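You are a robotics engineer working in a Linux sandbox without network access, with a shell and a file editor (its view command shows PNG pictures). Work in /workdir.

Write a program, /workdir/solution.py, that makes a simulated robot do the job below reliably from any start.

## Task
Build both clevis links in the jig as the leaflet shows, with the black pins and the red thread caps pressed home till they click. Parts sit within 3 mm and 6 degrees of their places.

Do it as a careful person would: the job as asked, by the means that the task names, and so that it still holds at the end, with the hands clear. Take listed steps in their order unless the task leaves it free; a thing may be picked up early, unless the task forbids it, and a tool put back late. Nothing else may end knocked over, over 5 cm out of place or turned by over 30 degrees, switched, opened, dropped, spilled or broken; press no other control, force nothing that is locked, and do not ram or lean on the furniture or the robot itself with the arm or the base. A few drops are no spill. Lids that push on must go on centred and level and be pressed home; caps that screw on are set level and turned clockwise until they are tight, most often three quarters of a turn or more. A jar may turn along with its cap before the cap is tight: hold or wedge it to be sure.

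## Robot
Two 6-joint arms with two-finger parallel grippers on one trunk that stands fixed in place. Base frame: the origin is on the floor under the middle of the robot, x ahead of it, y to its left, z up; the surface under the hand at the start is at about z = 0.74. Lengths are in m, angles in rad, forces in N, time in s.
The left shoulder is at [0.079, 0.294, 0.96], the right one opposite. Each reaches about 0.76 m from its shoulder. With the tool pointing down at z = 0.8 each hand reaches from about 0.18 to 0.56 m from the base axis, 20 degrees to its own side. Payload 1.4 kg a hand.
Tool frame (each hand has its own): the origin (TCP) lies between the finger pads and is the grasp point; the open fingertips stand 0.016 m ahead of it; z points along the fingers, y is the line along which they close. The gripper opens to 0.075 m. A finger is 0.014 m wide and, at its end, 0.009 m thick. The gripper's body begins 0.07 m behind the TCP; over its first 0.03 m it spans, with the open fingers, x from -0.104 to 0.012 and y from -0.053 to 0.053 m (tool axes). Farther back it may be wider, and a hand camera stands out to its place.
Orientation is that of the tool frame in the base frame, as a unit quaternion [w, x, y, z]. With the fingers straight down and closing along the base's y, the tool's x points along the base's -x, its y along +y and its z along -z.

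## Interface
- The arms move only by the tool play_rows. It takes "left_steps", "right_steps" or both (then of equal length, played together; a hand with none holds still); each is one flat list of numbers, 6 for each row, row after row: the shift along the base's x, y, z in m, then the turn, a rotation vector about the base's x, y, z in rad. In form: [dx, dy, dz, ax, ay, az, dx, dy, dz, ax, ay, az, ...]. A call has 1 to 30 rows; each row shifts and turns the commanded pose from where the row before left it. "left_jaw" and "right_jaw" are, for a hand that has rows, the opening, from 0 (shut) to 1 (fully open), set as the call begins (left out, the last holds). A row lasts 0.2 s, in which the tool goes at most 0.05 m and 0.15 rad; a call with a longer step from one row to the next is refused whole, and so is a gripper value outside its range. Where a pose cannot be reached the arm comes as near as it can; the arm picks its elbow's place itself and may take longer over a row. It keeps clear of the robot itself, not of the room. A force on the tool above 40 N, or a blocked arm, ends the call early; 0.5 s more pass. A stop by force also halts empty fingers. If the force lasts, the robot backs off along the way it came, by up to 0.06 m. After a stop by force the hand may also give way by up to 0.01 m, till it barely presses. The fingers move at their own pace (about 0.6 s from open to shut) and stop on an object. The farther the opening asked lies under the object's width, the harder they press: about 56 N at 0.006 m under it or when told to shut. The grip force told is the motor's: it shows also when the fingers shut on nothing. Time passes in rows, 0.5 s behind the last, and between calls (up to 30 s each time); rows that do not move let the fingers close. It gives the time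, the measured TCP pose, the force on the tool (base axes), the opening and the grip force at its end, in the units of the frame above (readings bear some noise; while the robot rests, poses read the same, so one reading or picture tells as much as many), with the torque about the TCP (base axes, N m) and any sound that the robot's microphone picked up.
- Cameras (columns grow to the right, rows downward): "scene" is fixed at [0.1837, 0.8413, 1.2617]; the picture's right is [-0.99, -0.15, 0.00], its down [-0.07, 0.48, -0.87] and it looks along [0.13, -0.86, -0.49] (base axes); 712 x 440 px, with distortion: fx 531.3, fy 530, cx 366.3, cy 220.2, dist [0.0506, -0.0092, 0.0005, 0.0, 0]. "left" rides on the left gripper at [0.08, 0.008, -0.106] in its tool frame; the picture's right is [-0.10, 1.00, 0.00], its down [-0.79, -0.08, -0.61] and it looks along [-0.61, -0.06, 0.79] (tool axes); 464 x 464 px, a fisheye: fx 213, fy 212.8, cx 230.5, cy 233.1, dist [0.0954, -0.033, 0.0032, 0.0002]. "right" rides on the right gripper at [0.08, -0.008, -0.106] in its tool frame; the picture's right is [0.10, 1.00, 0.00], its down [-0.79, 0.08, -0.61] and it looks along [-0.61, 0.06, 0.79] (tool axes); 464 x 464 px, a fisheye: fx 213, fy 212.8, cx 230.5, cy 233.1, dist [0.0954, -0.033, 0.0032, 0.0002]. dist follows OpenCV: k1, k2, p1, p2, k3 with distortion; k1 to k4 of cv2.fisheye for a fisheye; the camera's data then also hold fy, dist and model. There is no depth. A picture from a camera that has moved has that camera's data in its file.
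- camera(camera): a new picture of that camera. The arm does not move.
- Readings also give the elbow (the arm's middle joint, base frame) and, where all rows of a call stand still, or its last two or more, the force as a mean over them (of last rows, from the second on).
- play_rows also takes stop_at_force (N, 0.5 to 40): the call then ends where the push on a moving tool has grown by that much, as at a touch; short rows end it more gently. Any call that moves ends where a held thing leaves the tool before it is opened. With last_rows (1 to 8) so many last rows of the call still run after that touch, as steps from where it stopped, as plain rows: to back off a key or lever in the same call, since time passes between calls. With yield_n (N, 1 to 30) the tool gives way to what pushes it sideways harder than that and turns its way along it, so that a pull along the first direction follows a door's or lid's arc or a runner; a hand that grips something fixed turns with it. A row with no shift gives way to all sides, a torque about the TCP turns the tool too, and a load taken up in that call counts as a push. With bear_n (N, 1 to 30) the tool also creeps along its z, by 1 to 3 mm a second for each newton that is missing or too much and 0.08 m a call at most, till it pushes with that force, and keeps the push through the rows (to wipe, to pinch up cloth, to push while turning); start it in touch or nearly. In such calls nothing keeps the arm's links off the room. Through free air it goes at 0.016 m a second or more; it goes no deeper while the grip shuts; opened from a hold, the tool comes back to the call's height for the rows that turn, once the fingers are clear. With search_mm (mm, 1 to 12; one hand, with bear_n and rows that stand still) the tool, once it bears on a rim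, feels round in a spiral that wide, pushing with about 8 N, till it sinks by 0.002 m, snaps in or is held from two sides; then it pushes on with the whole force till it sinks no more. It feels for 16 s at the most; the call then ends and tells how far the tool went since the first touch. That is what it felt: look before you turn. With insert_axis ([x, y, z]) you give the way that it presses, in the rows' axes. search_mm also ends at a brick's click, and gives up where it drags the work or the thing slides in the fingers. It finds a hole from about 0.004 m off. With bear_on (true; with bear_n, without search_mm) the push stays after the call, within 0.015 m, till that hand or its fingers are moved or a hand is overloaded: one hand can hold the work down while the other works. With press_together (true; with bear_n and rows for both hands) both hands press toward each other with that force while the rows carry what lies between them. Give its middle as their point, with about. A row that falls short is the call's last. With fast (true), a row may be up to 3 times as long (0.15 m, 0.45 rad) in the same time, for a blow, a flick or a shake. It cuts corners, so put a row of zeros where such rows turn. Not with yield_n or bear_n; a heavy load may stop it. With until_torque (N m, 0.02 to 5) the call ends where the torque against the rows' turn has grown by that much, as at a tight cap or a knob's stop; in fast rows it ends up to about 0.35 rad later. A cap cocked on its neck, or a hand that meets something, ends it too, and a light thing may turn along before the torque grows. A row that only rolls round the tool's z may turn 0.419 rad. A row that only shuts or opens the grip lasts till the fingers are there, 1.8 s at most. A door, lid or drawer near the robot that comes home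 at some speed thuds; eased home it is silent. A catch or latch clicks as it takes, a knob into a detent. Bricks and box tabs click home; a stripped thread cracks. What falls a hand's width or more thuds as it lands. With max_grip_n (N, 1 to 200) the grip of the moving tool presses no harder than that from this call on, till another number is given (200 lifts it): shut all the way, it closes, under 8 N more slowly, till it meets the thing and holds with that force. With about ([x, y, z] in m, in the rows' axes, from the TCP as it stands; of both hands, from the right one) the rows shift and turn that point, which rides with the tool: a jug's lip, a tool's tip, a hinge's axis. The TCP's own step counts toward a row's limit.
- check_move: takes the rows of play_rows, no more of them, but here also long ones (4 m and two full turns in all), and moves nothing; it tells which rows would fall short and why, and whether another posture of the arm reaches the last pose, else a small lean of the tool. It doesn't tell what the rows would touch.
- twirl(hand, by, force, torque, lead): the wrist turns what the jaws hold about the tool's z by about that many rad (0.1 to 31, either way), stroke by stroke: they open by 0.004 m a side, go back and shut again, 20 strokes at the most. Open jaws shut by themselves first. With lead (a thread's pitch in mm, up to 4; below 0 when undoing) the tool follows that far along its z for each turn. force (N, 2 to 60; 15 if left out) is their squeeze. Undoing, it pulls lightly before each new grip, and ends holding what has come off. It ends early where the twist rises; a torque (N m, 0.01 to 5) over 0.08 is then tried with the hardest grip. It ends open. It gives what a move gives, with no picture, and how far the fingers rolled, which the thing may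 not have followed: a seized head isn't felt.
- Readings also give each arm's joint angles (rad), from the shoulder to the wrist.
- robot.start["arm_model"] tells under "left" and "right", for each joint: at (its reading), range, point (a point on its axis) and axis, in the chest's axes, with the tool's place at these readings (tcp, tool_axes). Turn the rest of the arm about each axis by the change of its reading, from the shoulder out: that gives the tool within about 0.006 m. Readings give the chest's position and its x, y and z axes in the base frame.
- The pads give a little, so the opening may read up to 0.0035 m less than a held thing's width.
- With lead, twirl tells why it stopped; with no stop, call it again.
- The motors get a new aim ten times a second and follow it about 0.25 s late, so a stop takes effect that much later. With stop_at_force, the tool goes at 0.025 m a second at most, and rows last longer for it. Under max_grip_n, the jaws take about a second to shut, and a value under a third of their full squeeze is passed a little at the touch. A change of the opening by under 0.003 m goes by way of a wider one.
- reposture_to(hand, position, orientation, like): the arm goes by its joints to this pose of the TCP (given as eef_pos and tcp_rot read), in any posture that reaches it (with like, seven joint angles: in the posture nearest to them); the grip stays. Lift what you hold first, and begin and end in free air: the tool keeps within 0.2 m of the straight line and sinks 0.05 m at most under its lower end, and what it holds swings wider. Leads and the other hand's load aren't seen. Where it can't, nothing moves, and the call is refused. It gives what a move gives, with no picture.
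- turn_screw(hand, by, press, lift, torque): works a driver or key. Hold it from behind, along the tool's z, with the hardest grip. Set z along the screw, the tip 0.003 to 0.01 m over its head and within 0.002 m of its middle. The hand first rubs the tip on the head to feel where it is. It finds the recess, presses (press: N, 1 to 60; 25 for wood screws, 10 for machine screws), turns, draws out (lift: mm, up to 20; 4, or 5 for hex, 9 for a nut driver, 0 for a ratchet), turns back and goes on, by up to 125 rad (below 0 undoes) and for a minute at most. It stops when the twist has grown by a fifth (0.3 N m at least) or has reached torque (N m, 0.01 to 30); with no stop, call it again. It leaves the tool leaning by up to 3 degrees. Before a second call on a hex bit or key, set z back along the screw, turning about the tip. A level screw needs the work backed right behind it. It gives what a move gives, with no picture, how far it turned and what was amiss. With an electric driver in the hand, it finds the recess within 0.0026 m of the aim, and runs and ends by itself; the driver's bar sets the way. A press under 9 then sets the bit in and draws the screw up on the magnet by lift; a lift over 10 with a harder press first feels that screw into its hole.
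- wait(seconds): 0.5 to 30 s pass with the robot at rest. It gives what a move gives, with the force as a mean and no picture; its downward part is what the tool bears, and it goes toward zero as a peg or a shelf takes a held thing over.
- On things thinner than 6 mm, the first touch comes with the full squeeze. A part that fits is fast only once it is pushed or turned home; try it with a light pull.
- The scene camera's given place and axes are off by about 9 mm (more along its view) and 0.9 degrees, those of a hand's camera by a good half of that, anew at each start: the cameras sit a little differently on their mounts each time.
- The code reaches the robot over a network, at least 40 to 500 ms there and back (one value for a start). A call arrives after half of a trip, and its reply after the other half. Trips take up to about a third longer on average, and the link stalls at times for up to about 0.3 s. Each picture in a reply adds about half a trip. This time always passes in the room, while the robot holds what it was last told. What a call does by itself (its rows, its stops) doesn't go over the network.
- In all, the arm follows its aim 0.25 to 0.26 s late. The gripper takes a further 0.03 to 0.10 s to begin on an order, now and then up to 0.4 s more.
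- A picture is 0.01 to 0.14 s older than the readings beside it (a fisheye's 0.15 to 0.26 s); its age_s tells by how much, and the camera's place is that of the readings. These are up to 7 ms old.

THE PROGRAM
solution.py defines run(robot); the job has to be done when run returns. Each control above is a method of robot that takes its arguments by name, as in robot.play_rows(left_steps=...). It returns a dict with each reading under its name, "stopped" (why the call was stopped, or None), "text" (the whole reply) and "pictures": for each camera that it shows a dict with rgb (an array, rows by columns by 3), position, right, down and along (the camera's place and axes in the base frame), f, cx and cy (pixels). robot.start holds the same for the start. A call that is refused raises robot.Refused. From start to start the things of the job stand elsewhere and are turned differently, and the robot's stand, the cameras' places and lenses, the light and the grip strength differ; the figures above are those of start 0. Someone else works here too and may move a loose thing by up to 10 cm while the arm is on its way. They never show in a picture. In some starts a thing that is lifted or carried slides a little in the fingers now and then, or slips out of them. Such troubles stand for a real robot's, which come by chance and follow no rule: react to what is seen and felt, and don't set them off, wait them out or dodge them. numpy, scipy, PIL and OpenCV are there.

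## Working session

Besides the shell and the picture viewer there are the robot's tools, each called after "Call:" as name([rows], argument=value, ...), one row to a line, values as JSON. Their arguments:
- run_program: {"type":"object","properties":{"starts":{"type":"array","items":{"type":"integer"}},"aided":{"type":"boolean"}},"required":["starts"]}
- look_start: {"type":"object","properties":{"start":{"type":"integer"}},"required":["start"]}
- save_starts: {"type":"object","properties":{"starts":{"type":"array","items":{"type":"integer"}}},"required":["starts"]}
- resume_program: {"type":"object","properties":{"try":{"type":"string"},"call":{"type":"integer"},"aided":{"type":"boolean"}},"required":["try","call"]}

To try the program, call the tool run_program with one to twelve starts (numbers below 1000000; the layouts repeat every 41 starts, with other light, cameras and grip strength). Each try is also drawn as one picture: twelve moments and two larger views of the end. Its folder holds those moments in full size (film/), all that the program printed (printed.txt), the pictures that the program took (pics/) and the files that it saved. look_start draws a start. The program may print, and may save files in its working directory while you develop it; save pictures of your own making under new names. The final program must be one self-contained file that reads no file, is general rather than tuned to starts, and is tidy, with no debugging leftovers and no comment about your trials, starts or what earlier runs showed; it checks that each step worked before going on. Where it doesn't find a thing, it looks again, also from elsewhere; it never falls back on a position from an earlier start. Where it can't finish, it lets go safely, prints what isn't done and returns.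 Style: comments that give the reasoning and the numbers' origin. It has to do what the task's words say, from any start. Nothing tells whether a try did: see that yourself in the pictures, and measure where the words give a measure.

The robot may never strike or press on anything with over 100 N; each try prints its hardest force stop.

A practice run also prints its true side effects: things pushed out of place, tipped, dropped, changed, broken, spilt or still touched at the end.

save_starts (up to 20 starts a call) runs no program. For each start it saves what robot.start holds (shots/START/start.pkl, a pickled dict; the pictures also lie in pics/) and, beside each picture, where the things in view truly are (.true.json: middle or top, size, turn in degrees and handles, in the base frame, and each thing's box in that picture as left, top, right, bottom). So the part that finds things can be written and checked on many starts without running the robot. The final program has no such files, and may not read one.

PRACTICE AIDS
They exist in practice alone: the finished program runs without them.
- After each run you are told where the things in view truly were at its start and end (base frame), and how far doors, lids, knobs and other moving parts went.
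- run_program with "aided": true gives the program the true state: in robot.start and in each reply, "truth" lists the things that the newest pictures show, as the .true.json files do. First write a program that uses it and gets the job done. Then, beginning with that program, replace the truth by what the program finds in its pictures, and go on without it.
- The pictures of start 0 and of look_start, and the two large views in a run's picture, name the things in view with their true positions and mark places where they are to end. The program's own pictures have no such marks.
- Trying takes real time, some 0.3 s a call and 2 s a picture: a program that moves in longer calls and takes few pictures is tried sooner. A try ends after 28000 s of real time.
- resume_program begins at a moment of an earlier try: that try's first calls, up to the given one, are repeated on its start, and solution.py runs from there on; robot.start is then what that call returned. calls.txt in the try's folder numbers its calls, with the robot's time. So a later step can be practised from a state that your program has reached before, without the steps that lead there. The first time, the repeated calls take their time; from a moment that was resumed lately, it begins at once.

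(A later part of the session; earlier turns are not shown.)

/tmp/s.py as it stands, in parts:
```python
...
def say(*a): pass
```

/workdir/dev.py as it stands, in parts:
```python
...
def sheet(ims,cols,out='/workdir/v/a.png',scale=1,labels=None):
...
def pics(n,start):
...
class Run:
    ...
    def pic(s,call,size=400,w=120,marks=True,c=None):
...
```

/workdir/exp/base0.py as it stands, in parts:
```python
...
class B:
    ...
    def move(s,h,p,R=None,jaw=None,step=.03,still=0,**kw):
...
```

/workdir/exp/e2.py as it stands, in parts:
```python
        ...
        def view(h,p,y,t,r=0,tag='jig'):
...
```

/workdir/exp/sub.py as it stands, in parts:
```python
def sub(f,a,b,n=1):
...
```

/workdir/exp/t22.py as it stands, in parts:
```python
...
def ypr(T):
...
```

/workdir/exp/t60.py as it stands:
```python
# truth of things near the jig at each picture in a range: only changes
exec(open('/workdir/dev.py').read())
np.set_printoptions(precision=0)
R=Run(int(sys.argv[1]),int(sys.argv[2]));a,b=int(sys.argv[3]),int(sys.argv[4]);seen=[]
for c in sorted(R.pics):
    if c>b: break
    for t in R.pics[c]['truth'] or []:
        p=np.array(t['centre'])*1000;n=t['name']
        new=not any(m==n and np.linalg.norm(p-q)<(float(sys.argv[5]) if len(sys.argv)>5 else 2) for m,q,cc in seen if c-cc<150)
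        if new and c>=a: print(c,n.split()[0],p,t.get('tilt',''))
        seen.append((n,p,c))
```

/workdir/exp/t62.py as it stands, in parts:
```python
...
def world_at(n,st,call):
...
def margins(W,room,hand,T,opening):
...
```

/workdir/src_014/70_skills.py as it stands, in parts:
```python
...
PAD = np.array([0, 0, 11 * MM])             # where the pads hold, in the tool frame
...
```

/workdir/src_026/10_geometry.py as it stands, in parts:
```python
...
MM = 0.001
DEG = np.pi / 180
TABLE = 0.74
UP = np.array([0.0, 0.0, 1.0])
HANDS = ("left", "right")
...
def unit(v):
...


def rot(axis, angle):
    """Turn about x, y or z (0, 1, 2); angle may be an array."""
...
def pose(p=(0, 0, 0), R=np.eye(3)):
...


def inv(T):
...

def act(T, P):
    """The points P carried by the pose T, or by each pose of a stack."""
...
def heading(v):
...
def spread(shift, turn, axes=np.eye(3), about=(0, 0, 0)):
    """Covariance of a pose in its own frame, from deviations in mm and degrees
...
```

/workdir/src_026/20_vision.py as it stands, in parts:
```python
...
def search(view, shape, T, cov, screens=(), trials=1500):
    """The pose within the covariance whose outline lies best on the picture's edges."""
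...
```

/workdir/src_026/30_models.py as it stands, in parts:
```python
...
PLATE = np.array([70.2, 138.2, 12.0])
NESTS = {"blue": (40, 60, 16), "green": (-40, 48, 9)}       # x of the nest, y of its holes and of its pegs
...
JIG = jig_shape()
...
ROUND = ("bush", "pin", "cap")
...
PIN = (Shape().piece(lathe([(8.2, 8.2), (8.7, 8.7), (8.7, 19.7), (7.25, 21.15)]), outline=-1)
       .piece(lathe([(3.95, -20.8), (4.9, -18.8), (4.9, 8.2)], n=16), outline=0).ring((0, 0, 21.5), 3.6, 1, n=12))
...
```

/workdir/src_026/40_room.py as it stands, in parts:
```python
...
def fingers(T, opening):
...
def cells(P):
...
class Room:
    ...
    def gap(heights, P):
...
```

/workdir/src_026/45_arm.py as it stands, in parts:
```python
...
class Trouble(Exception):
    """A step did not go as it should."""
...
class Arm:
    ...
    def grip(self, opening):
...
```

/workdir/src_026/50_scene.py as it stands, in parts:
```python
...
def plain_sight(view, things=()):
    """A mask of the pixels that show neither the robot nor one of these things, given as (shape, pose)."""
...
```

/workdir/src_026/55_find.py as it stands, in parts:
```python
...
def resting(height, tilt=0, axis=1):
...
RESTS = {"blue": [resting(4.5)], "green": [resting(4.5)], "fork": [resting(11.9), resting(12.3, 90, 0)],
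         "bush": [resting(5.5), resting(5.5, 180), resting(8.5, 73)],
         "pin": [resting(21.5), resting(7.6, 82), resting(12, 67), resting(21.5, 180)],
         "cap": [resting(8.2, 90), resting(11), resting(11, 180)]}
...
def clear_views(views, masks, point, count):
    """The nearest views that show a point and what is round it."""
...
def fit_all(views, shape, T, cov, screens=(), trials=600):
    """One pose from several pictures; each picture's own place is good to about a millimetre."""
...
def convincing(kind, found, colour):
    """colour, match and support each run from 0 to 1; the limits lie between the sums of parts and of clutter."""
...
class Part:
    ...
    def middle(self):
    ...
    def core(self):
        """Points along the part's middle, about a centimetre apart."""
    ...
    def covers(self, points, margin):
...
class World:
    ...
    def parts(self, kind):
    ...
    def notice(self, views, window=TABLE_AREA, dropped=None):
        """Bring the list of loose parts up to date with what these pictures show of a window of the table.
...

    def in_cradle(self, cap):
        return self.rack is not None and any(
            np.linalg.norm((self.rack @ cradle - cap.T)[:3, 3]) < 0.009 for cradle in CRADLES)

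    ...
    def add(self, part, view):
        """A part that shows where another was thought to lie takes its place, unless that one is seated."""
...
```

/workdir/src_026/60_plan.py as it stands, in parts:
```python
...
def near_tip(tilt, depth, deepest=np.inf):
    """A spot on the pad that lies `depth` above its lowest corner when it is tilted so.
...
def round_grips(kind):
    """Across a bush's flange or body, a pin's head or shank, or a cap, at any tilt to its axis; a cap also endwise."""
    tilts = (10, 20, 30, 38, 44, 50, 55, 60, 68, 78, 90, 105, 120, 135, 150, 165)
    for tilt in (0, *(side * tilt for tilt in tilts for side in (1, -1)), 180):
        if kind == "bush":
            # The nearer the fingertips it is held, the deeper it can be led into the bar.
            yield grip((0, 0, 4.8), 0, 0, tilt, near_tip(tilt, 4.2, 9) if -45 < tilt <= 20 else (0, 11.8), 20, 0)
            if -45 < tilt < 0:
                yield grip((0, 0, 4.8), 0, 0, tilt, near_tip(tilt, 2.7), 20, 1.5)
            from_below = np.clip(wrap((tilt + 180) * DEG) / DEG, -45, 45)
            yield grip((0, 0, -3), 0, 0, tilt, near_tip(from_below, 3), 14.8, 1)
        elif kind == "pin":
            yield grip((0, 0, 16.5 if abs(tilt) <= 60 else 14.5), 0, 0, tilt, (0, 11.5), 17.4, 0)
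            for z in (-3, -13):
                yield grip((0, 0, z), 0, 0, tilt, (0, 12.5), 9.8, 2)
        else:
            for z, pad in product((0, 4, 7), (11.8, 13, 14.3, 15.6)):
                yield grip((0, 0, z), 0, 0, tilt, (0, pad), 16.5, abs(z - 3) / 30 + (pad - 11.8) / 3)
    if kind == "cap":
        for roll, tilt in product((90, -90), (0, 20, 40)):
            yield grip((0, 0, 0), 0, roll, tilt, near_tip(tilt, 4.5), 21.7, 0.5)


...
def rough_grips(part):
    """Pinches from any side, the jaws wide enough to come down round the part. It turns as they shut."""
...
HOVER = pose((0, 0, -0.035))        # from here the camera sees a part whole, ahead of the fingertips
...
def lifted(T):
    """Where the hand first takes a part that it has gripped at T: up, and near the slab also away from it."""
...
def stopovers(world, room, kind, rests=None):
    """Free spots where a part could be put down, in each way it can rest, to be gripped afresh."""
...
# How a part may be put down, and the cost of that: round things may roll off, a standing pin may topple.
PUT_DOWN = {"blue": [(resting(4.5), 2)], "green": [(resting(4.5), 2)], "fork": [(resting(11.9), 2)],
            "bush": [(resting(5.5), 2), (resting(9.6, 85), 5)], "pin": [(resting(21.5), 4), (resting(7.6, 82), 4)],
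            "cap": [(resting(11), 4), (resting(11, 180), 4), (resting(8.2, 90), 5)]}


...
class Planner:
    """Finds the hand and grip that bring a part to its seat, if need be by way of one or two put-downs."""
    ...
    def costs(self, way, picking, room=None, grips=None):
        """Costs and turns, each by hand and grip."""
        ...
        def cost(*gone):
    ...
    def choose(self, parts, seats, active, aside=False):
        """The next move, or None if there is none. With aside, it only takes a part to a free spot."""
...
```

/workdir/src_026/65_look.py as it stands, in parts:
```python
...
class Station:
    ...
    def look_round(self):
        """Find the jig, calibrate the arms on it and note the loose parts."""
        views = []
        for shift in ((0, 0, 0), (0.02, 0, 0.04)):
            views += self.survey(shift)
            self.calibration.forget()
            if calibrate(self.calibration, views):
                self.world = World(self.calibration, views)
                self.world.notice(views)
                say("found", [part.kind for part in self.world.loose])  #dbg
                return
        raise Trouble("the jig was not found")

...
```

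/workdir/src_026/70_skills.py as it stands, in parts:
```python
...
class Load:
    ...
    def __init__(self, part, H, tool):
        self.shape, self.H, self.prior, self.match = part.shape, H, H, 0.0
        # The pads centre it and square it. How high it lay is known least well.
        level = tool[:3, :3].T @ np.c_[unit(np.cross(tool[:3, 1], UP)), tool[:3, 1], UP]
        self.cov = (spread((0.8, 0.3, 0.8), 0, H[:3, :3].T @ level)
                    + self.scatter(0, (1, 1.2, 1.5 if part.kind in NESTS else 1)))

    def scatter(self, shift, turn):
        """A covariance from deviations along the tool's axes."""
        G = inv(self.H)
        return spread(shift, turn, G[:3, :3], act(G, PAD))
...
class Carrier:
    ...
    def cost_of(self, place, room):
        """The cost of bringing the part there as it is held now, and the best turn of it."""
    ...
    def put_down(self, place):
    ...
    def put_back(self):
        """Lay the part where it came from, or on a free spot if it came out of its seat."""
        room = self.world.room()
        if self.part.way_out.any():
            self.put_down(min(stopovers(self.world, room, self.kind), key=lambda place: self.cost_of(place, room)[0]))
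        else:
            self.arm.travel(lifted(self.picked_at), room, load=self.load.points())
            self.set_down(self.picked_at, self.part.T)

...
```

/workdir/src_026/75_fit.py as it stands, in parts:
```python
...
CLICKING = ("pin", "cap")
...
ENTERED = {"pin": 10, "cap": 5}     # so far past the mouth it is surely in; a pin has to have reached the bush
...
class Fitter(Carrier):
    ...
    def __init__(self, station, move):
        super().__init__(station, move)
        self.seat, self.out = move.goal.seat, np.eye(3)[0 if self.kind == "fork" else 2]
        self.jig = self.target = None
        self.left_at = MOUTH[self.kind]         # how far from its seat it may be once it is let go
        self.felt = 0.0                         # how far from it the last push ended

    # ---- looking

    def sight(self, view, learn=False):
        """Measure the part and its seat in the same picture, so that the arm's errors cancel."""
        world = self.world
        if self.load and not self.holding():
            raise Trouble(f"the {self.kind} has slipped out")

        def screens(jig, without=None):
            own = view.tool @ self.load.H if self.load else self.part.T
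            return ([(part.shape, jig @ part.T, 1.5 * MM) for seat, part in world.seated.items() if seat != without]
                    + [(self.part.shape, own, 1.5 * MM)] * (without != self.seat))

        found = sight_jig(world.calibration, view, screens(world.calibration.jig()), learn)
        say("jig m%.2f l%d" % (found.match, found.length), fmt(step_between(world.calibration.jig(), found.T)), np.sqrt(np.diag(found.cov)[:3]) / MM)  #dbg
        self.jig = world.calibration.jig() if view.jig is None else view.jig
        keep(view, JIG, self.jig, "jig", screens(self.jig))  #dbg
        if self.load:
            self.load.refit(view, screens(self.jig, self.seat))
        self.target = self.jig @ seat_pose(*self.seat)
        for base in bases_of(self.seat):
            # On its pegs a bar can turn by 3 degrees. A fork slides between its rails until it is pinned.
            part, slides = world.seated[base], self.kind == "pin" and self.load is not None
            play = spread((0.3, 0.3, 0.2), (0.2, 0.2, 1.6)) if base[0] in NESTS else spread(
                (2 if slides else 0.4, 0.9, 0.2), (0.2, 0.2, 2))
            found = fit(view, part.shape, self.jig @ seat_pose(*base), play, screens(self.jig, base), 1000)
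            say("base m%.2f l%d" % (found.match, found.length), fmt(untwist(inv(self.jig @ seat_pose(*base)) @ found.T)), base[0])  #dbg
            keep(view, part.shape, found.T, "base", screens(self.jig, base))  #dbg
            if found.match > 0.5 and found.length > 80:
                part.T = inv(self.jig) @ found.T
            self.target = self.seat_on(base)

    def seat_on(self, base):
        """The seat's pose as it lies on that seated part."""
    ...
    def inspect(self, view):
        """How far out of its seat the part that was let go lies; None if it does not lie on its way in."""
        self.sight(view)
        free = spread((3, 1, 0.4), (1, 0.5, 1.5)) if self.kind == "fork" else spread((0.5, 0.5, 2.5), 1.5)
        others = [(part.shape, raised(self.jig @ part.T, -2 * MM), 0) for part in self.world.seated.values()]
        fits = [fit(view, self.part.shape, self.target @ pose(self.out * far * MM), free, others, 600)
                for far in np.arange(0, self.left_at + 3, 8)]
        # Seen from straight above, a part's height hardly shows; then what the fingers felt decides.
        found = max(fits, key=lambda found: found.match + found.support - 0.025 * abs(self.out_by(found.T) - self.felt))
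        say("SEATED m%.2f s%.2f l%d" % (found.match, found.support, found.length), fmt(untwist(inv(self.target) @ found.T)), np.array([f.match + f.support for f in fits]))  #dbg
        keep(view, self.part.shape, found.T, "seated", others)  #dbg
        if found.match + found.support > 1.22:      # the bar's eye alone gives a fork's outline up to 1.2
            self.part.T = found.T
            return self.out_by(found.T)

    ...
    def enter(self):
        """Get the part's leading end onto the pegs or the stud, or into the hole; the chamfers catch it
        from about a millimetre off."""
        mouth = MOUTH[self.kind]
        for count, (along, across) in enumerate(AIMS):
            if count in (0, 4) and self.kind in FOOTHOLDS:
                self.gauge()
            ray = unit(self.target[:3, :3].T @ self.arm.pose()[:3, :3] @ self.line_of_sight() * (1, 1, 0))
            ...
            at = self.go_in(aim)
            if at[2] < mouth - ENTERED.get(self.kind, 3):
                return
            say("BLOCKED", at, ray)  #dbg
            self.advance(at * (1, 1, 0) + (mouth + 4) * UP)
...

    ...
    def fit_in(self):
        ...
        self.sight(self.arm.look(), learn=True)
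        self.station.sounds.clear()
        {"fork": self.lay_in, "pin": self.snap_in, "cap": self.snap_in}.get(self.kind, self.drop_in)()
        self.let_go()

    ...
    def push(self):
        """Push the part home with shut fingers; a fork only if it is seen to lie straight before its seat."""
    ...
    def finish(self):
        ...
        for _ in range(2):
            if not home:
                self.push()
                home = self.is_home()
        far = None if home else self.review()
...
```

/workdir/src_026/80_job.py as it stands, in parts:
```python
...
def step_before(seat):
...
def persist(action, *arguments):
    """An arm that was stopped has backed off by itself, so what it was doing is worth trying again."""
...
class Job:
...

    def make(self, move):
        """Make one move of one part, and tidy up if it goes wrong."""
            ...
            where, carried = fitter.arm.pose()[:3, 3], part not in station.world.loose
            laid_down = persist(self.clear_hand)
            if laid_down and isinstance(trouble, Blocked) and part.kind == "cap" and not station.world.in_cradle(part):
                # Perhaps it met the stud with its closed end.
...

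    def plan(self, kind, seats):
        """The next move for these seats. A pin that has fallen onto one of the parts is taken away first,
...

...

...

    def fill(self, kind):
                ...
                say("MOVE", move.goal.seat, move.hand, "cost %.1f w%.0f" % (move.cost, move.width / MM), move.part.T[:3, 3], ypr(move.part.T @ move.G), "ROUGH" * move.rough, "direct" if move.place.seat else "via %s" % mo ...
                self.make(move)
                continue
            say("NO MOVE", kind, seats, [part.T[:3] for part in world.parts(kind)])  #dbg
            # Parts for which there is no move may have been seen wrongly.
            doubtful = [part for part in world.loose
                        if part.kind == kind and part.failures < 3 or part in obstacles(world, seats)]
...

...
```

```bash
cd /workdir && export OMP_NUM_THREADS=1 && python3 exp/t60.py 26 143 80 140; cat > exp/t75.py <<'E'
import glob,re,numpy as np,collections
for f in sorted(glob.glob('runs/02[0-6]_*/log.txt')):
    L=open(f).read().split('\n');idx=[i for i,l in enumerate(L) if ' MOVE (' in l]+[len(L)]
    for a,b in zip(idx,idx[1:]):
        l=L[a]
        if ('ROUGH' in l or ' w25 ' in l and ("('green'" in l or "('blue'" in l)):
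            ev=[x[10:70] for x in L[a:b] if re.search('TROUBLE|REPLAN|STUCK|HOME',x)]
            w=[x.split()[3] for x in L[a:b] if ' width ' in x];h=[x.split()[-3] for x in L[a:b] if ' held ' in x]
            if 'REPLAN' not in ev: print(f[5:17],l[:4],l[15:].split(',')[0],l.split(')')[1][:70],w,h[:1],[e[:40] for e in ev[:1]])
E
python3 exp/t75.py
```

```text
82 black [548.   3. 748.] 82
91 green [643.  13. 756.] 1
100 green [650.  11. 745.] 0
111 green [657.  13. 754.] 2
118 green [667.  17. 745.] 180
137 green [697.  10. 745.] 180
020_start0/l   53 ('green'  left cost 2.8 w25 [0.43 0.27 0.74] -110/1/-15 direct ['24.60'] ['m0.97'] ["HOME ('green', 'green', 0)"]
020_start11/   56 ('green'  left cost 4.9 w25 [0.49 0.1 0.74] 47/-7/38 direct ['24.10'] ['m0.71'] ['TROUBLE the left arm fell short of a pos']
020_start11/   79 ('green'  left cost 4.1 w25 [0.49 0.1 0.74] -123/0/-15 direct ['24.80'] ['m0.90'] ["HOME ('green', 'green', 0)"]
020_start14/   59 ('green'  right cost 3.8 w25 [0.46 0.06 0.74] -75/-7/-15 direct ['24.60'] ['m0.97'] ["HOME ('green', 'green', 0)"]
020_start25/   57 ('green'  left cost 3.4 w25 [0.4 0.37 0.74] 49/-5/2 direct ['23.80'] ['m0.77'] ["HOME ('green', 'green', 0)"]
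020_start27/   51 ('green'  left cost 2.7 w25 [0.42 0.03 0.74] -161/0/-15 direct ['24.30'] ['m0.96'] ["HOME ('green', 'green', 0)"]
020_start38/   58 ('green'  left cost 2.7 w25 [0.5 0.28 0.74] 91/1/-15 direct ['24.80'] ['m0.93'] ["HOME ('green', 'green', 0)"]
022_start41/   75 ('green'  left cost 3.3 w25 [0.41 0.22 0.74] 55/0/-15 direct ['24.40'] ['m0.11'] ['TROUBLE the green does not lie in the fi']
022_start41/   92 ('green'  left cost 3.7 w25 [0.41 0.22 0.74] -123/-6/1 direct ['23.80'] ['m0.70'] ["HOME ('green', 'green', 0)"]
022_start51/   60 ('green'  left cost 5.0 w25 [0.67 0.04 0.74] -63/6/44 direct ['24.90'] ['m0.72'] ["HOME ('green', 'green', 0)"]
022_start55/   76 ('green'  left cost 3.0 w25 [0.44 0. 0.74] -155/0/-15 direct ['24.50'] ['m0.97'] ['TROUBLE the left arm fell short of a pos']
022_start55/  108 ('green'  left cost 3.6 w25 [0.44 0.01 0.74] 39/-8/1 direct ['23.70'] ['m0.73'] ["HOME ('green', 'green', 0)"]
022_start60/   56 ('green'  left cost 3.1 w25 [0.61 0.16 0.74] -77/-1/38 direct ['24.60'] ['m0.77'] ["HOME ('green', 'green', 0)"]
022_start66/   57 ('green'  left cost 4.4 w25 [0.4 0.37 0.74] 49/-5/2 direct ['24.00'] ['m0.76'] ["HOME ('green', 'green', 0)"]
022_start79/   72 ('green'  left cost 3.2 w25 [0.33 0.35 0.74] 25/0/-15 direct ['24.30'] ['m0.92'] ["HOME ('green', 'green', 0)"]
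025_start107   77 ('green'  left cost 4.4 w25 [0.4 0.37 0.74] 39/-5/-13  direct ['24.40'] ['m0.94'] ["HOME ('green', 'green', 0)"]
025_start120   76 ('green'  left cost 3.1 w25 [0.47 0.04 0.74] 85/0/-35  direct ['23.50'] ['m0.97'] ["HOME ('green', 'green', 0)"]
025_start58/   30 ('blue'  left cost 2.9 w25 [0.63 0.35 0.74] 53/0/30  direct ['24.00'] ['m0.78'] ["HOME ('blue', 'blue', 0)"]
025_start82/   51 ('green'  left cost 3.8 w25 [0.43 0.27 0.74] -100/1/-34  direct ['23.50'] ['m0.97'] ["HOME ('green', 'green', 0)"]
025_start92/   58 ('green'  left cost 5.2 w25 [0.67 0.04 0.74] -64/6/49  direct ['23.70'] ['m0.64'] ['TROUBLE the left arm was stopped: stoppe']
025_start92/  116 ('green'  left cost 3.5 w25 [0.38 0.06 0.76] -61/-3/37  direct ['24.30'] ['m0.84'] ["HOME ('green', 'green', 0)"]
025_start92/  602 ('pin'  right cost 3.0 w37 [ 0.62 -0.1 0.75] -40/0/45 ROUGH via [ 0.38 -0.22  ['17.50'] [] []
025_start96/   76 ('green'  left cost 3.1 w25 [0.42 0.03 0.74] 55/0/-35  direct ['23.50'] ['m0.97'] ["HOME ('green', 'green', 0)"]
025_start96/  321 ('fork'  left cost 3.6 w66 [0.19 0.31 0.75] -10/0/-35 ROUGH via [0.38 0.22 0.7 ['23.50'] [] []
026_start125  243 ('green'  left cost 1.5 w52 [0.48 0.16 0.74] -60/0/0 ROUGH via [0.46 0.35 0.75] ['17.10'] [] []
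026_start126   60 ('green'  left cost 3.3 w25 [0.63 0.07 0.74] -55/0/45  direct ['23.50'] ['m0.70'] ["HOME ('green', 'green', 0)"]
026_start134   52 ('green'  right cost 4.1 w25 [0.49 0.09 0.74] -73/-1/-35  direct ['24.30'] ['m0.97'] ["HOME ('green', 'green', 0)"]
026_start136   65 ('green'  left cost 2.5 w25 [0.62 0.29 0.74] -54/-1/30  direct ['24.40'] ['m0.89'] ["HOME ('green', 'green', 0)"]
026_start143   79 ('green'  left cost 3.9 w25 [0.63 0.01 0.74] -64/0/45  direct ['24.50'] ['m0.45'] ['TROUBLE the green does not lie in the fi']
026_start143  100 ('green'  left cost 5.0 w25 [0.65 0.01 0.74] -55/7/39  direct ['23.20'] ['m0.40'] ['TROUBLE the green does not lie in the fi']
026_start143  121 ('green'  right cost 6.7 w25 [0.67 0.02 0.74] 47/-8/39  direct ['0.00'] [] ['TROUBLE the fingers did not get the gree']
026_start150   58 ('green'  left cost 3.4 w25 [0.42 0.03 0.74] 19/-1/0  direct ['24.40'] ['m0.89'] ["STUCK ('green', 'green', 0) 8.62"]
026_start150  108 ('green'  left cost 23.6 w25 [0.21 0.1 0.77] 64/-6/-33  via [0.37 0.07 0.74] ['23.60'] ['m0.97'] ['TROUBLE the left arm was stopped: stoppe']
026_start150  124 ('green'  right cost 4.6 w25 [0.35 0.08 0.74] 86/6/0  direct ['24.80'] ['m0.79'] ["HOME ('green', 'green', 0)"]
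```

```bash
cd /workdir && export OMP_NUM_THREADS=1 && python3 - <<'E'
exec(open('/workdir/dev.py').read())
R=Run(26,143)
cs=[c for c in sorted(R.pics) if 84<=c<=111]
print(cs)
for c in cs:
    for t in R.pics[c]['truth'] or []:
        if 'green' in t['name']: print(c,t['centre'],t['yaw'],t.get('size'),t.get('tilt'))
for k in R.kept:
    if 84<=k['call']<=111: print(k['call'],k['tag'],k['T'][:3,3]*1000,np.degrees(heading(k['T'][:3,0])),k['T'][2,:3])
sheet([R.pic(c,400,200) for c in cs if any(k['call']==c for k in R.kept)],3)
E
```

```text
[85, 91, 100, 102, 105, 111]
85 [0.637, 0.013, 0.745] 92.0 [0.122, 0.025, 0.009] 0
91 [0.643, 0.013, 0.756] 101.0 [0.122, 0.025, 0.009] 1
100 [0.65, 0.011, 0.745] 101.0 [0.122, 0.025, 0.009] 0
102 [0.65, 0.011, 0.745] 101.0 [0.122, 0.025, 0.009] 0
105 [0.65, 0.011, 0.745] 101.0 [0.122, 0.025, 0.009] 0
111 [0.657, 0.013, 0.754] 114.0 [0.122, 0.025, 0.009] 2
85 hover [637.89  10.82 742.56] 91.3251529947586 [-0.01 -0.01  1.  ]
85 hover [636.35   9.34 745.5 ] 91.67175341371319 [-0.   -0.01  1.  ]
91 held [635.01  11.26 758.19] 91.76610424290038 [0.   0.01 1.  ]
102 hover [650.21   8.67 744.48] 100.42413127093886 [-0.01 -0.01  1.  ]
105 hover [651.9    8.15 742.85] 100.02401551587053 [-0.02 -0.02  1.  ]
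105 hover [650.9    6.61 744.11] 100.339974045417 [-0.01 -0.02  1.  ]
111 held [647.02   8.37 755.49] 99.94548514807751 [ 0. -0.  1.]
```

View /workdir/v/a.png

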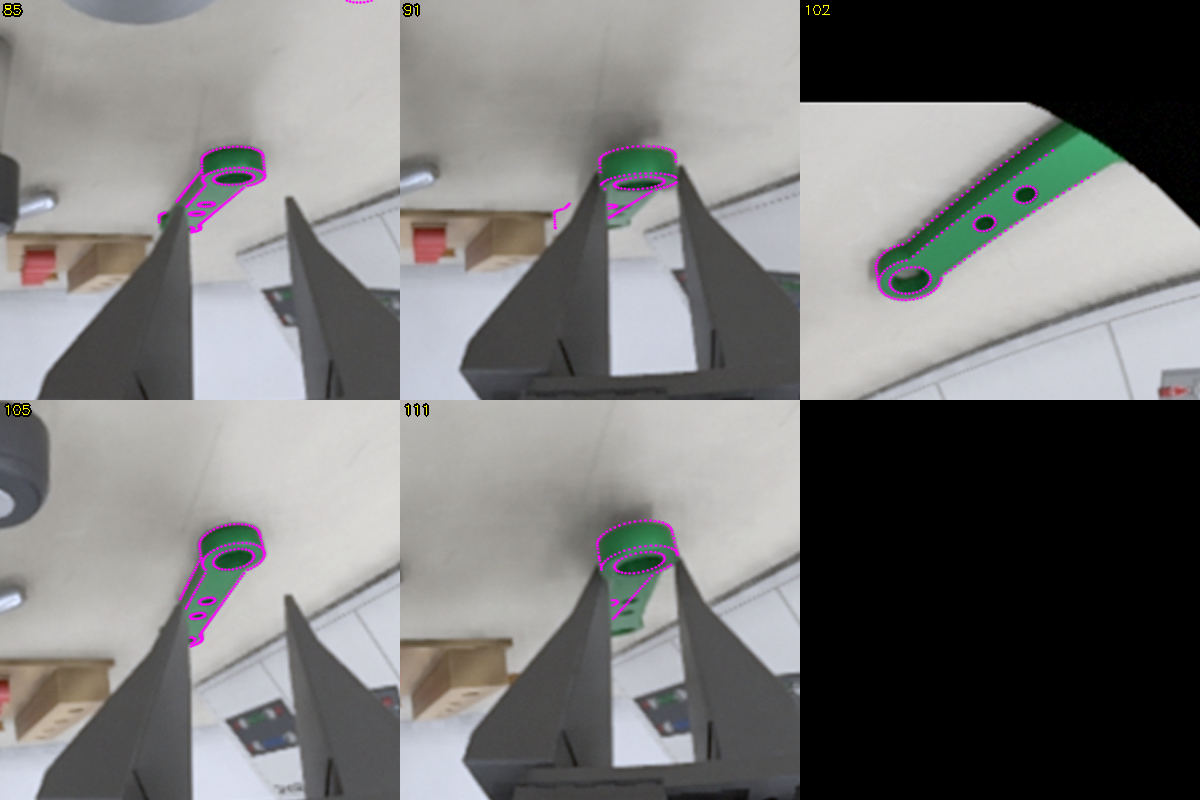

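```bash
cd /workdir && export OMP_NUM_THREADS=1 && cat exp/sub.py && cat > exp/t76.py <<'E'
exec(open('/workdir/exp/t62.py').read())
W=world_at(26,143,137);part=W.parts('green')[0];P=Planner(W,'green');print(part.T[:3])
print([(p.kind,p.T[:3,3]) for p in W.loose if p.covers(part.core(),.1)])
grips,room=rough_grips(part),W.room(part)
shutting=[room.gap(room.tight,fingers(part.T@grips.G,s*grips.width)) for s in(.1,.4,.7)]
for nm,r in(('with part',P.room),('without',room)):
    take=P.costs([part.T],True,r,grips)[0]
    for h in(0,1):
        for j in np.argsort(take[h]+grips.cost)[:3]: print(nm,h,take[h,j],grips.cost[j],ypr(part.T@grips.G[j]),grips.width[j],np.min(shutting,0)[j],grips.G[j][:3,3])
print(P.costs([part.T],True,room)[0].min())
E
python3 exp/t76.py
```

```text
def sub(f,a,b,n=1):
    f='/workdir/'+f;s=open(f).read();assert s.count(a)>=1,(f,a)
    if n==1: assert s.count(a)==1,(f,a,s.count(a))
    open(f,'w').write(s.replace(a,b))
[[ 0.15 -0.99 -0.01  0.7 ]
 [ 0.99  0.15  0.    0.01]
 [ 0.   -0.01  1.    0.74]]
[('green', array([0.7 , 0.01, 0.74]))]
with part 0 inf 2.1500000000000004 -130/0/-35 0.022 -0.02485324123910071 [-0.05  0.    0.02]
with part 0 inf 2.5250000000000004 -130/0/-35 0.037 -0.02485324123910071 [-0.05  0.    0.02]
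with part 0 inf 2.9000000000000004 -130/0/-35 0.052000000000000005 -0.02485324123910071 [-0.05  0.    0.02]
with part 1 inf 2.1500000000000004 -130/0/-35 0.022 -0.02485324123910071 [-0.05  0.    0.02]
with part 1 inf 2.5250000000000004 -130/0/-35 0.037 -0.02485324123910071 [-0.05  0.    0.02]
with part 1 inf 2.9000000000000004 -130/0/-35 0.052000000000000005 -0.02485324123910071 [-0.05  0.    0.02]
without 0 inf 2.1500000000000004 -130/0/-35 0.022 -0.02485324123910071 [-0.05  0.    0.02]
without 0 inf 2.5250000000000004 -130/0/-35 0.037 -0.02485324123910071 [-0.05  0.    0.02]
without 0 inf 2.9000000000000004 -130/0/-35 0.052000000000000005 -0.02485324123910071 [-0.05  0.    0.02]
without 1 inf 2.1500000000000004 -130/0/-35 0.022 -0.02485324123910071 [-0.05  0.    0.02]
without 1 inf 2.5250000000000004 -130/0/-35 0.037 -0.02485324123910071 [-0.05  0.    0.02]
without 1 inf 2.9000000000000004 -130/0/-35 0.052000000000000005 -0.02485324123910071 [-0.05  0.    0.02]
inf
```

```bash
cd /workdir && export OMP_NUM_THREADS=1 && cat >> exp/t76.py <<'E'
for hand in HANDS:
  for tilt in (38,45,50,55):
    row=[]
    for yaw in range(-60,61,15):
        ok=[]
        for pt in part.core()[[0,-1]]:
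            G=grip(pt/MM,yaw,0,tilt,near_tip(tilt,5,7),30,0)[0]
            ok.append(margins(W,room,hand,np.array([G,lifted(G),G@HOVER]),.045).min(0))
        ok=np.array(ok);j=ok[:,0].argmax();row.append('%d:%.0f/%.0f'%(yaw,ok[j,0],ok[j,4]))
    print(hand,tilt,row)
print(W.walls[tuple(cells(part.core()).T)], [ (x,W.walls[tuple(cells(np.array([x,0,0])))]) for x in np.arange(.68,.8,.02)])
E
python3 exp/t76.py | tail -9; sed -n 110,171p src/10_geometry.py
```

```text
left 38 ['-60:-76/41', '-45:-61/20', '-30:-53/1', '-15:-52/1', '0:-58/41', '15:-71/27', '30:-91/27', '45:-118/38', '60:-152/38']
left 45 ['-60:-57/24', '-45:-39/0', '-30:-30/-18', '-15:-29/-18', '0:-36/24', '15:-51/5', '30:-75/5', '45:-109/15', '60:-152/-9']
left 50 ['-60:-44/9', '-45:-26/-14', '-30:8/-33', '-15:11/-33', '0:-22/10', '15:-39/-9', '30:-65/-9', '45:-103/-1', '60:-154/-24']
left 55 ['-60:-34/-5', '-45:15/-28', '-30:37/-47', '-15:39/-47', '0:24/-4', '15:-28/-23', '30:-55/-23', '45:-97/-18', '60:-157/-38']
right 38 ['-60:-146/41', '-45:-111/41', '-30:-84/27', '-15:-63/25', '0:-50/22', '15:-43/17', '30:-43/7', '45:-49/7', '60:-63/7']
right 45 ['-60:-148/24', '-45:-104/24', '-30:-69/11', '-15:-45/5', '0:-28/5', '15:-21/-0', '30:-20/-10', '45:-28/-10', '60:-44/-10']
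right 50 ['-60:-151/10', '-45:-99/-10', '-30:-60/-2', '-15:-32/-9', '0:11/-9', '15:31/-14', '30:32/-22', '45:12/-24', '60:-31/-24']
right 55 ['-60:-155/-4', '-45:-94/-27', '-30:-51/-14', '-15:-22/-23', '0:37/-23', '15:52/-29', '30:52/-34', '45:38/-38', '60:-21/-38']
[0. 0. 0. 0. 0. 0. 0. 0. 0. 0. 0.] [(np.float64(0.68), np.float32(0.0)), (np.float64(0.7000000000000001), np.float32(0.0)), (np.float64(0.7200000000000001), np.float32(0.0)), (np.float64(0.7400000000000001), np.float32(0.7417602)), (np.float64(0.7600000000000001), np.float32(0.79172975)), (np.float64(0.7800000000000001), np.float32(0.8416993))]
def grid(xs, ys, z):
    X, Y = np.meshgrid(xs, ys, indexing="ij")
    return np.dstack([X, Y, np.full_like(X, z)])


# ---------------------------------------------------------------- the arms' joints
# Lengths, offsets and ranges are those of robot.start["arm_model"]. The two
# arms are mirror images. The model's third joint is fixed and is left out.

MIRROR = {"left": -1.0, "right": 1.0}
LINKS = np.array([0.264, 0.2522, 0.074])
ELBOW_ZERO = 0.2402
LEAST_BEND = 0.2        # a nearly straight elbow cannot steer outward, so that counts as a limit too
WRIST_TO_TCP = np.array([0.044, 0.0, 0.1663])
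JOINT_LOW = np.array([-2.583, -1.536, 0.035, -1.536, 0.035, -2.059])
JOINT_HIGH = np.array([3.019, 2.059, 3.054, 1.536, 3.107, 2.059])
DOWN = np.diag([-1.0, 1.0, -1.0])


def shoulder(hand):
    return np.array([0.06, -0.3 * MIRROR[hand], 0.96])


def tool_axes(yaw, tilt=0.0):
    """Fingers down, the camera looking along yaw; tilt swings the tips that way."""
    return rot(2, yaw) @ rot(1, -np.asarray(tilt)) @ DOWN


def link_angles(q):
    return np.stack([q[..., 1], q[..., 1] + q[..., 2] - ELBOW_ZERO, q[..., 1:4].sum(-1)], -1)


def forward(hand, q):
    m, a = MIRROR[hand], link_angles(q)
    out, turn = 0.02 + np.sin(a) @ LINKS, m * q[..., 0]
    R = (rot(2, turn) @ rot(1, a[..., 2] - np.pi) @ rot(0, m * (np.pi / 2 - q[..., 4]))
         @ DOWN @ rot(2, m * q[..., 5]))
    wrist = np.stack([out * np.cos(turn), out * np.sin(turn), np.cos(a) @ LINKS], -1)
    return pose(shoulder(hand) + wrist + R @ WRIST_TO_TCP, R)


def inverse(hand, T):
    """Joint angles (elbow up) for tool poses, and the least room (rad) that a joint has left."""
    m, R = MIRROR[hand], T[..., :3, :3]
    wrist = T[..., :3, 3] - R @ WRIST_TO_TCP - shoulder(hand)
    turn = heading(wrist)
    M = rot(2, -turn) @ R
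    pitch = np.arctan2(M[..., 0, 2], M[..., 2, 2]) % (2 * np.pi)
    roll = np.arcsin(np.clip(M[..., 1, 2], -1, 1))
    spin = np.swapaxes(rot(1, pitch - np.pi) @ rot(0, roll) @ DOWN, -1, -2) @ M
    upper, fore, short = LINKS
    out = np.hypot(wrist[..., 0], wrist[..., 1]) - 0.02 - short * np.sin(pitch)
    up = wrist[..., 2] - short * np.cos(pitch)
    cosine = (out ** 2 + up ** 2 - upper ** 2 - fore ** 2) / (2 * upper * fore)
    bend = np.arccos(np.clip(cosine, -1, 1))
    lift = np.arctan2(out, up) - np.arctan2(fore * np.sin(bend), upper + fore * np.cos(bend))
    q = np.stack([m * turn, lift, bend + ELBOW_ZERO, pitch - lift - bend - ELBOW_ZERO,
                  np.pi / 2 - m * roll, m * heading(spin[..., 0])], -1)
    room = np.minimum(q - JOINT_LOW, JOINT_HIGH - q).min(-1)
    return q, np.minimum(room, np.where(cosine > 1, 1 - cosine, bend) - LEAST_BEND)
```

```bash
cd /workdir && export OMP_NUM_THREADS=1 && python3 - <<'E'
exec(open('exp/sub.py').read())
# 1 pins in holes
sub('src/55_find.py','''    def in_cradle(self, cap):''','''    def check_holes(self, views):
        """A pin may stand in one of the jig's holes, where its colour does not give it away."""
        jig, masks = self.calibration.jig(), [plain_sight(view) for view in views]
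        for (x, hole, _), end in product(NESTS.values(), (1, -1)):
            T = jig @ pose(np.multiply((x, end * hole, -PLATE[2]), MM)) @ RESTS["pin"][0]
            pin = Part("pin", T)
            near = clear_views(views, masks, pin.middle(), 3)
            found = near and fit_all(near, PIN, T, spread((1, 1, 0.5), (3, 3, 0), about=(0, 0, -0.015)), [(JIG, jig, 0)])
            if found and convincing("pin", found, 0.6):
                pin.T, pin.way_out = found.T, (PLATE[2] + 2) * MM * UP
                self.add(pin, near[0])

    def in_cradle(self, cap):''')
sub('src/65_look.py','''                self.world.notice(views)
''','''                self.world.notice(views)
                self.world.check_holes(views)
''')
# 2 eye grips
sub('src/70_skills.py','''                    + self.scatter(0, (1, 1.2, 1.5 if part.kind in NESTS else 1)))
''','''                    + self.scatter(0, (1, 1.2, 1.5 if part.kind in NESTS else 1)))
        along = act(inv(H), PAD)[0]
        if part.kind in NESTS and abs(along) > 0.04:        # held by an eye, a bar may swing about it
            self.cov += spread(0, (0, 0, 7), about=(along, 0, 0))
''')
# 3 put back
sub('src/70_skills.py','''        """Lay the part where it came from, or on a free spot if it came out of its seat."""
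        room = self.world.room()
        if self.part.way_out.any():
            self.put_down(min(stopovers(self.world, room, self.kind), key=lambda place: self.cost_of(place, room)[0]))
        else:
''','''        """Lay the part where it came from; but on a free spot if it came out of the jig, or from so far
        that the least push would take it out of reach."""
        room = self.world.room()
        elsewhere = self.part.way_out.any() or self.part.T[0, 3] > 0.58 and not self.move.rough
        places = stopovers(self.world, room, self.kind) if elsewhere else []
        costs = [self.cost_of(place, room)[0] + place.cost for place in places]
        if places and (np.isfinite(min(costs)) or self.part.way_out.any()):
            self.put_down(places[np.argmin(costs)])
        else:
''')
# 5 entering, pushing
sub('src/75_fit.py','''            if at[2] < mouth - ENTERED.get(self.kind, 3):
                return
''','''            # A bar or a bush that has gone down well off its axis has only tipped what is under it.
            if at[2] < mouth - ENTERED.get(self.kind, 3) and (self.kind in CLICKING or np.hypot(*at[:2]) < 3.4):
                return
''')
E
grep -n "def act" -A4 src/10_geometry.py; sed -n '/def is_home/,$p' src/75_fit.py | head -5
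```

```text
65:def act(T, P):
66-    """The points P carried by the pose T, or by each pose of a stack."""
67-    moved = np.asarray(P, float) @ np.swapaxes(T[..., :3, :3], -1, -2)
68-    return moved + (T[:3, 3] if T.ndim == 2 else T[..., None, :3, 3])
69-
    def is_home(self):
        """Pins and caps are home when they have clicked; the others when a picture shows them there."""
        if self.kind in CLICKING:
            return self.clicked()
        far = self.inspect(self.arm.look())
```

```bash
cd /workdir && export OMP_NUM_THREADS=1 && python3 - <<'E'
exec(open('exp/sub.py').read())
sub('src/75_fit.py','''        self.felt = 0.0                         # how far from it the last push ended
''','''        self.felt = 0.0                         # how far from it the last push ended
        self.astray = False                     # whether it should have shown on its way in, but did not
        self.knocked = None                     # the seat of a part under it that is no longer there
''')
sub('src/75_fit.py','''                part.T = inv(self.jig) @ found.T
            self.target''','''                part.T = inv(self.jig) @ found.T
            elif found.match < 0.3 and found.length > 120 and view.jig is not None:
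                self.knocked = self.knocked or base
            self.target''')
sub('src/75_fit.py','''        if found.match + found.support > 1.22:      # the bar's eye alone gives a fork's outline up to 1.2
            self.part.T = found.T
''','''        shows = found.match + found.support > 1.22      # the bar's eye alone gives a fork's outline up to 1.2
        self.astray = not shows and found.length > 60
        if shows:
            self.part.T = found.T
''')
sub('src/75_fit.py','''        self.station.sounds.clear()
        {"fork"''','''        if self.knocked:
            raise Trouble(f"the {self.knocked[0]} is no longer in its seat")
        self.station.sounds.clear()
        {"fork"''')
sub('src/75_fit.py','''            if not home:
                self.push()
''','''            # A push on a bush that lies askew would tip the bar out of its nest.
            if not home and (self.kind == "fork" or not self.astray):
                self.push()
''')
sub('src/80_job.py','''    def make(self, move):''','''    def free_hand(self):
        """As clear_hand; but a part that is caught and will not come away is let go where it is."""
        try:
            return persist(self.clear_hand)
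        except Trouble:
            persist(self.fitter.withdraw)
            return False

    def reopen(self, seat):
        """A part has been knocked out of its seat: look for it, and for those that were fitted to it."""
        world = self.station.world
        for other in [other for other in world.seated if step_before(other) == seat]:
            self.reopen(other)
        part = world.seated.pop(seat)
        persist(self.station.find_again, part, act(world.calibration.jig(), part.middle()))

    def make(self, move):''')
sub('src/80_job.py','laid_down = persist(self.clear_hand)','laid_down = self.free_hand()')
sub('src/80_job.py','''            persist(self.clear_hand)
        persist(self.station.park)''','''            self.free_hand()
        persist(self.station.park)''')
sub('src/80_job.py','''                self.make(move)
''','''                self.make(move)
                if self.fitter.knocked:
                    say("KNOCKED", self.fitter.knocked)  #dbg
                    self.reopen(self.fitter.knocked)
''')
E
```

```text
(no output)
```

```bash
cd /workdir && export OMP_NUM_THREADS=1 && python3 - <<'E'
exec(open('exp/sub.py').read())
s=open('src/80_job.py').read()
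a=s.index('    def reopen(self, seat):');b=s.index('    def make(self, move):')
s=s[:a]+s[b:]
s=s.replace('''    def plan(self, kind, seats):''','''    def reopen(self, seat):
        """A part has been knocked from its seat. Unless it can be pushed home again it has to be looked for,
        and so do those that were fitted after it."""
        world = self.station.world
        part = world.seated.pop(seat)
        lost = [] if persist(self.found_in, seat) else [part]
        for other in list(world.seated):        # they are listed in the order in which they were fitted
            if step_before(other) not in (None, *world.seated):
                lost.append(world.seated.pop(other))
        for part in lost:
            persist(self.station.find_again, part, act(world.calibration.jig(), part.middle()))

    def plan(self, kind, seats):''')
open('src/80_job.py','w').write(s)
sub('src/60_plan.py','tilts = (10, 20, 30, 38, 44, 50, 55, 60, 68, 78, 90, 105, 120, 135, 150, 165)','tilts = (10, 20, 30, 38, 44, 50, 55, 60, 68, 78, 90, 105, 120, 130, 135, 150, 165)')
sub('src/60_plan.py','''PUT_DOWN = {"blue": [(resting(4.5), 2)], "green": [(resting(4.5), 2)], "fork": [(resting(11.9), 2)],
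            "bush": [(resting(5.5), 2), (resting(9.6, 85), 5)], "pin": [(resting(21.5), 4), (resting(7.6, 82), 4)],
            "cap": [(resting(11), 4), (resting(11, 180), 4), (resting(8.2, 90), 5)]}
''','''# The hand tilts by 80 degrees at most, so a part that lies the wrong way up is set on an edge, to tip the rest.
PUT_DOWN = {"blue": [(resting(4.5), 2)], "green": [(resting(4.5), 2)],
            "fork": [(resting(11.9), 2), (resting(16, 20, 0), 5)],
            "bush": [(resting(5.5), 2), (resting(9.6, 85), 5), (resting(11, 100), 7)],
            "pin": [(resting(21.5), 4), (resting(7.6, 82), 4), (resting(13, 105), 7)],
            "cap": [(resting(11), 4), (resting(11, 180), 4), (resting(8.2, 90), 5), (resting(11, 105), 7)]}
''')
E
cat > exp/t70.py <<'E'
# every kind x rest x some places: does the planner get it to the seat?
exec(open('/workdir/exp/t62.py').read())
W=world_at(26,135,236);W.loose=[];rng=np.random.default_rng(1)
for arg in sys.argv[1:]:
    kind,_,only=arg.partition(':')
    seat=(kind,kind,0) if kind in NESTS else (kind,'blue',-1)
    for ri,rest in enumerate(RESTS[kind]):
        if kind=='pin' and ri==2 or only and ri!=int(only): continue
        for p in ((.45,.1,TABLE),(.3,-.3,TABLE),(.6,.25,TABLE),(.3,.06,.752),(.5,-.1,TABLE),(.4,.3,TABLE)):
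            part=Part(kind,pose(p,rot(2,rng.uniform(0,6.28)))@rest);W.loose=[part];out=[];t0=time.time()
            for k in range(5):
                m=Planner(W,kind).choose([part],[seat],'right')
                if not m: out.append('NONE');break
                end=m.place.way[-1]@m.turn
                out.append('%s%s c%.1f w%d %s>%s [%d]'%(m.hand[0],'R'*m.rough,m.cost,m.width/MM,ypr(part.T@m.G),ypr(end@m.G),np.arccos(np.clip(end[2,2],-1,1))/DEG))
                if m.place.seat: break
                part.T=end
                if kind in ROUND and abs(end[2,2])<.9:
                    a=unit(end[:3,2]*(1,1,0));part.T=pose(np.r_[end[:2,3],TABLE],rot(2,heading(a)))@RESTS[kind][dict(bush=2,pin=1,cap=0)[kind]]
                if kind=='fork' and .8<abs(end[2,2])<.99: part.T=pose(np.r_[end[:2,3],TABLE],rot(2,heading(end[:3,0])))@RESTS[kind][0]
            print(kind,ri,p[:2],' | '.join(out),'%.0fs'%(time.time()-t0),flush=True)
E
(python3 exp/t70.py bush:1 pin:3 > /tmp/a.txt &  python3 exp/t70.py cap:2 fork:1 > /tmp/b.txt; wait); cat /tmp/a.txt /tmp/b.txt
```

```text
bush 1 (0.45, 0.1) r c22.2 w14 -10/0/50>-90/0/-30 [100] | l c3.4 w20 -90/0/35>60/0/-38 [0] | r c0.0 w20 0/0/0>-60/0/0 [0] 24s
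bush 1 (0.3, -0.3) r c22.2 w14 -10/0/-30>30/0/50 [100] | l c3.4 w20 30/0/-23>-120/0/50 [0] | r c0.0 w20 0/0/0>-60/0/0 [0] 23s
bush 1 (0.6, 0.25) l c52.5 w14 60/0/50>-120/0/-30 [100] | l c3.4 w20 60/0/-23>-120/0/50 [0] | r c0.0 w20 0/0/0>-60/0/0 [0] 28s
bush 1 (0.3, 0.06) r c22.2 w14 130/0/50>-90/0/-30 [100] | l c3.4 w20 -90/0/35>60/0/-38 [0] | r c0.0 w20 0/0/0>-60/0/0 [0] 26s
bush 1 (0.5, -0.1) r c22.2 w14 -50/0/50>-90/0/-30 [100] | l c3.4 w20 -90/0/35>60/0/-38 [0] | r c0.0 w20 0/0/0>-60/0/0 [0] 24s
bush 1 (0.4, 0.3) l c22.5 w14 -50/0/50>-120/0/-30 [100] | l c3.4 w20 60/0/-23>-120/0/50 [0] | r c0.0 w20 0/0/0>-60/0/0 [0] 20s
pin 3 (0.45, 0.1) r c15.6 w9 110/0/50>-90/0/-25 [105] | r c5.3 w17 90/0/-4>120/0/-4 [82] | l c1.6 w17 -60/0/44>50/0/-38 [0] 25s
pin 3 (0.3, -0.3) r c15.6 w9 -60/0/-30>30/0/45 [105] | l c5.6 w17 30/0/-4>-120/0/-4 [82] | r c1.3 w17 60/0/38>-90/0/-44 [0] 23s
pin 3 (0.6, 0.25) l c45.9 w9 60/0/45>-120/0/-30 [105] | l c5.6 w17 60/0/-4>-120/0/-4 [82] | r c1.3 w17 60/0/38>-90/0/-44 [0] 24s
pin 3 (0.3, 0.06) r c15.6 w9 -30/0/-30>30/0/45 [105] | l c5.6 w17 30/0/-4>-120/0/-4 [82] | r c1.3 w17 60/0/38>-90/0/-44 [0] 29s
pin 3 (0.5, -0.1) r c15.6 w9 120/0/-30>30/0/45 [105] | l c5.6 w17 30/0/-4>-120/0/-4 [82] | r c1.3 w17 60/0/38>-90/0/-44 [0] 31s
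pin 3 (0.4, 0.3) r c15.8 w9 60/0/60>-90/0/-15 [105] | r c5.3 w17 90/0/-4>120/0/-4 [82] | l c1.6 w17 -60/0/44>50/0/-38 [0] 39s
cap 2 (0.45, 0.1) r c8.5 w16 -10/0/50>-90/0/-25 [105] | r c0.0 w16 -90/0/0>90/0/0 [90] 77s
cap 2 (0.3, -0.3) r c8.5 w16 -10/0/-30>90/0/45 [105] | r c0.0 w16 -90/0/0>90/0/0 [90] 67s
cap 2 (0.6, 0.25) l c38.8 w16 60/0/50>60/0/-25 [105] | r c0.0 w16 60/0/0>90/0/0 [90] 55s
cap 2 (0.3, 0.06) r c8.5 w16 130/0/50>-90/0/-25 [105] | r c0.0 w16 -90/0/0>90/0/0 [90] 60s
cap 2 (0.5, -0.1) r c8.5 w16 -50/0/50>-90/0/-25 [105] | r c0.0 w16 -90/0/0>90/0/0 [90] 81s
cap 2 (0.4, 0.3) l c8.8 w16 -50/0/50>60/0/-25 [105] | r c0.0 w16 60/0/0>90/0/0 [90] 61s
fork 1 (0.45, 0.1) NONE 14s
fork 1 (0.3, -0.3) NONE 13s
fork 1 (0.6, 0.25) l c38.1 w69 -72/0/45>30/0/-25 [19] | r c0.9 w24 -60/0/-15>-90/0/-15 [0] 18s
fork 1 (0.3, 0.06) l c5.9 w69 -80/0/55>-90/0/-35 [180] | l c1.0 w24 0/0/20>-90/0/20 [180] 15s
fork 1 (0.5, -0.1) r c16.2 w69 1/0/45>-90/0/-25 [19] | r c0.0 w24 0/0/0>90/0/0 [0] 15s
fork 1 (0.4, 0.3) l c8.1 w69 -76/0/45>30/0/-25 [19] | r c0.9 w24 -60/0/-15>-90/0/-15 [0] 15s
```

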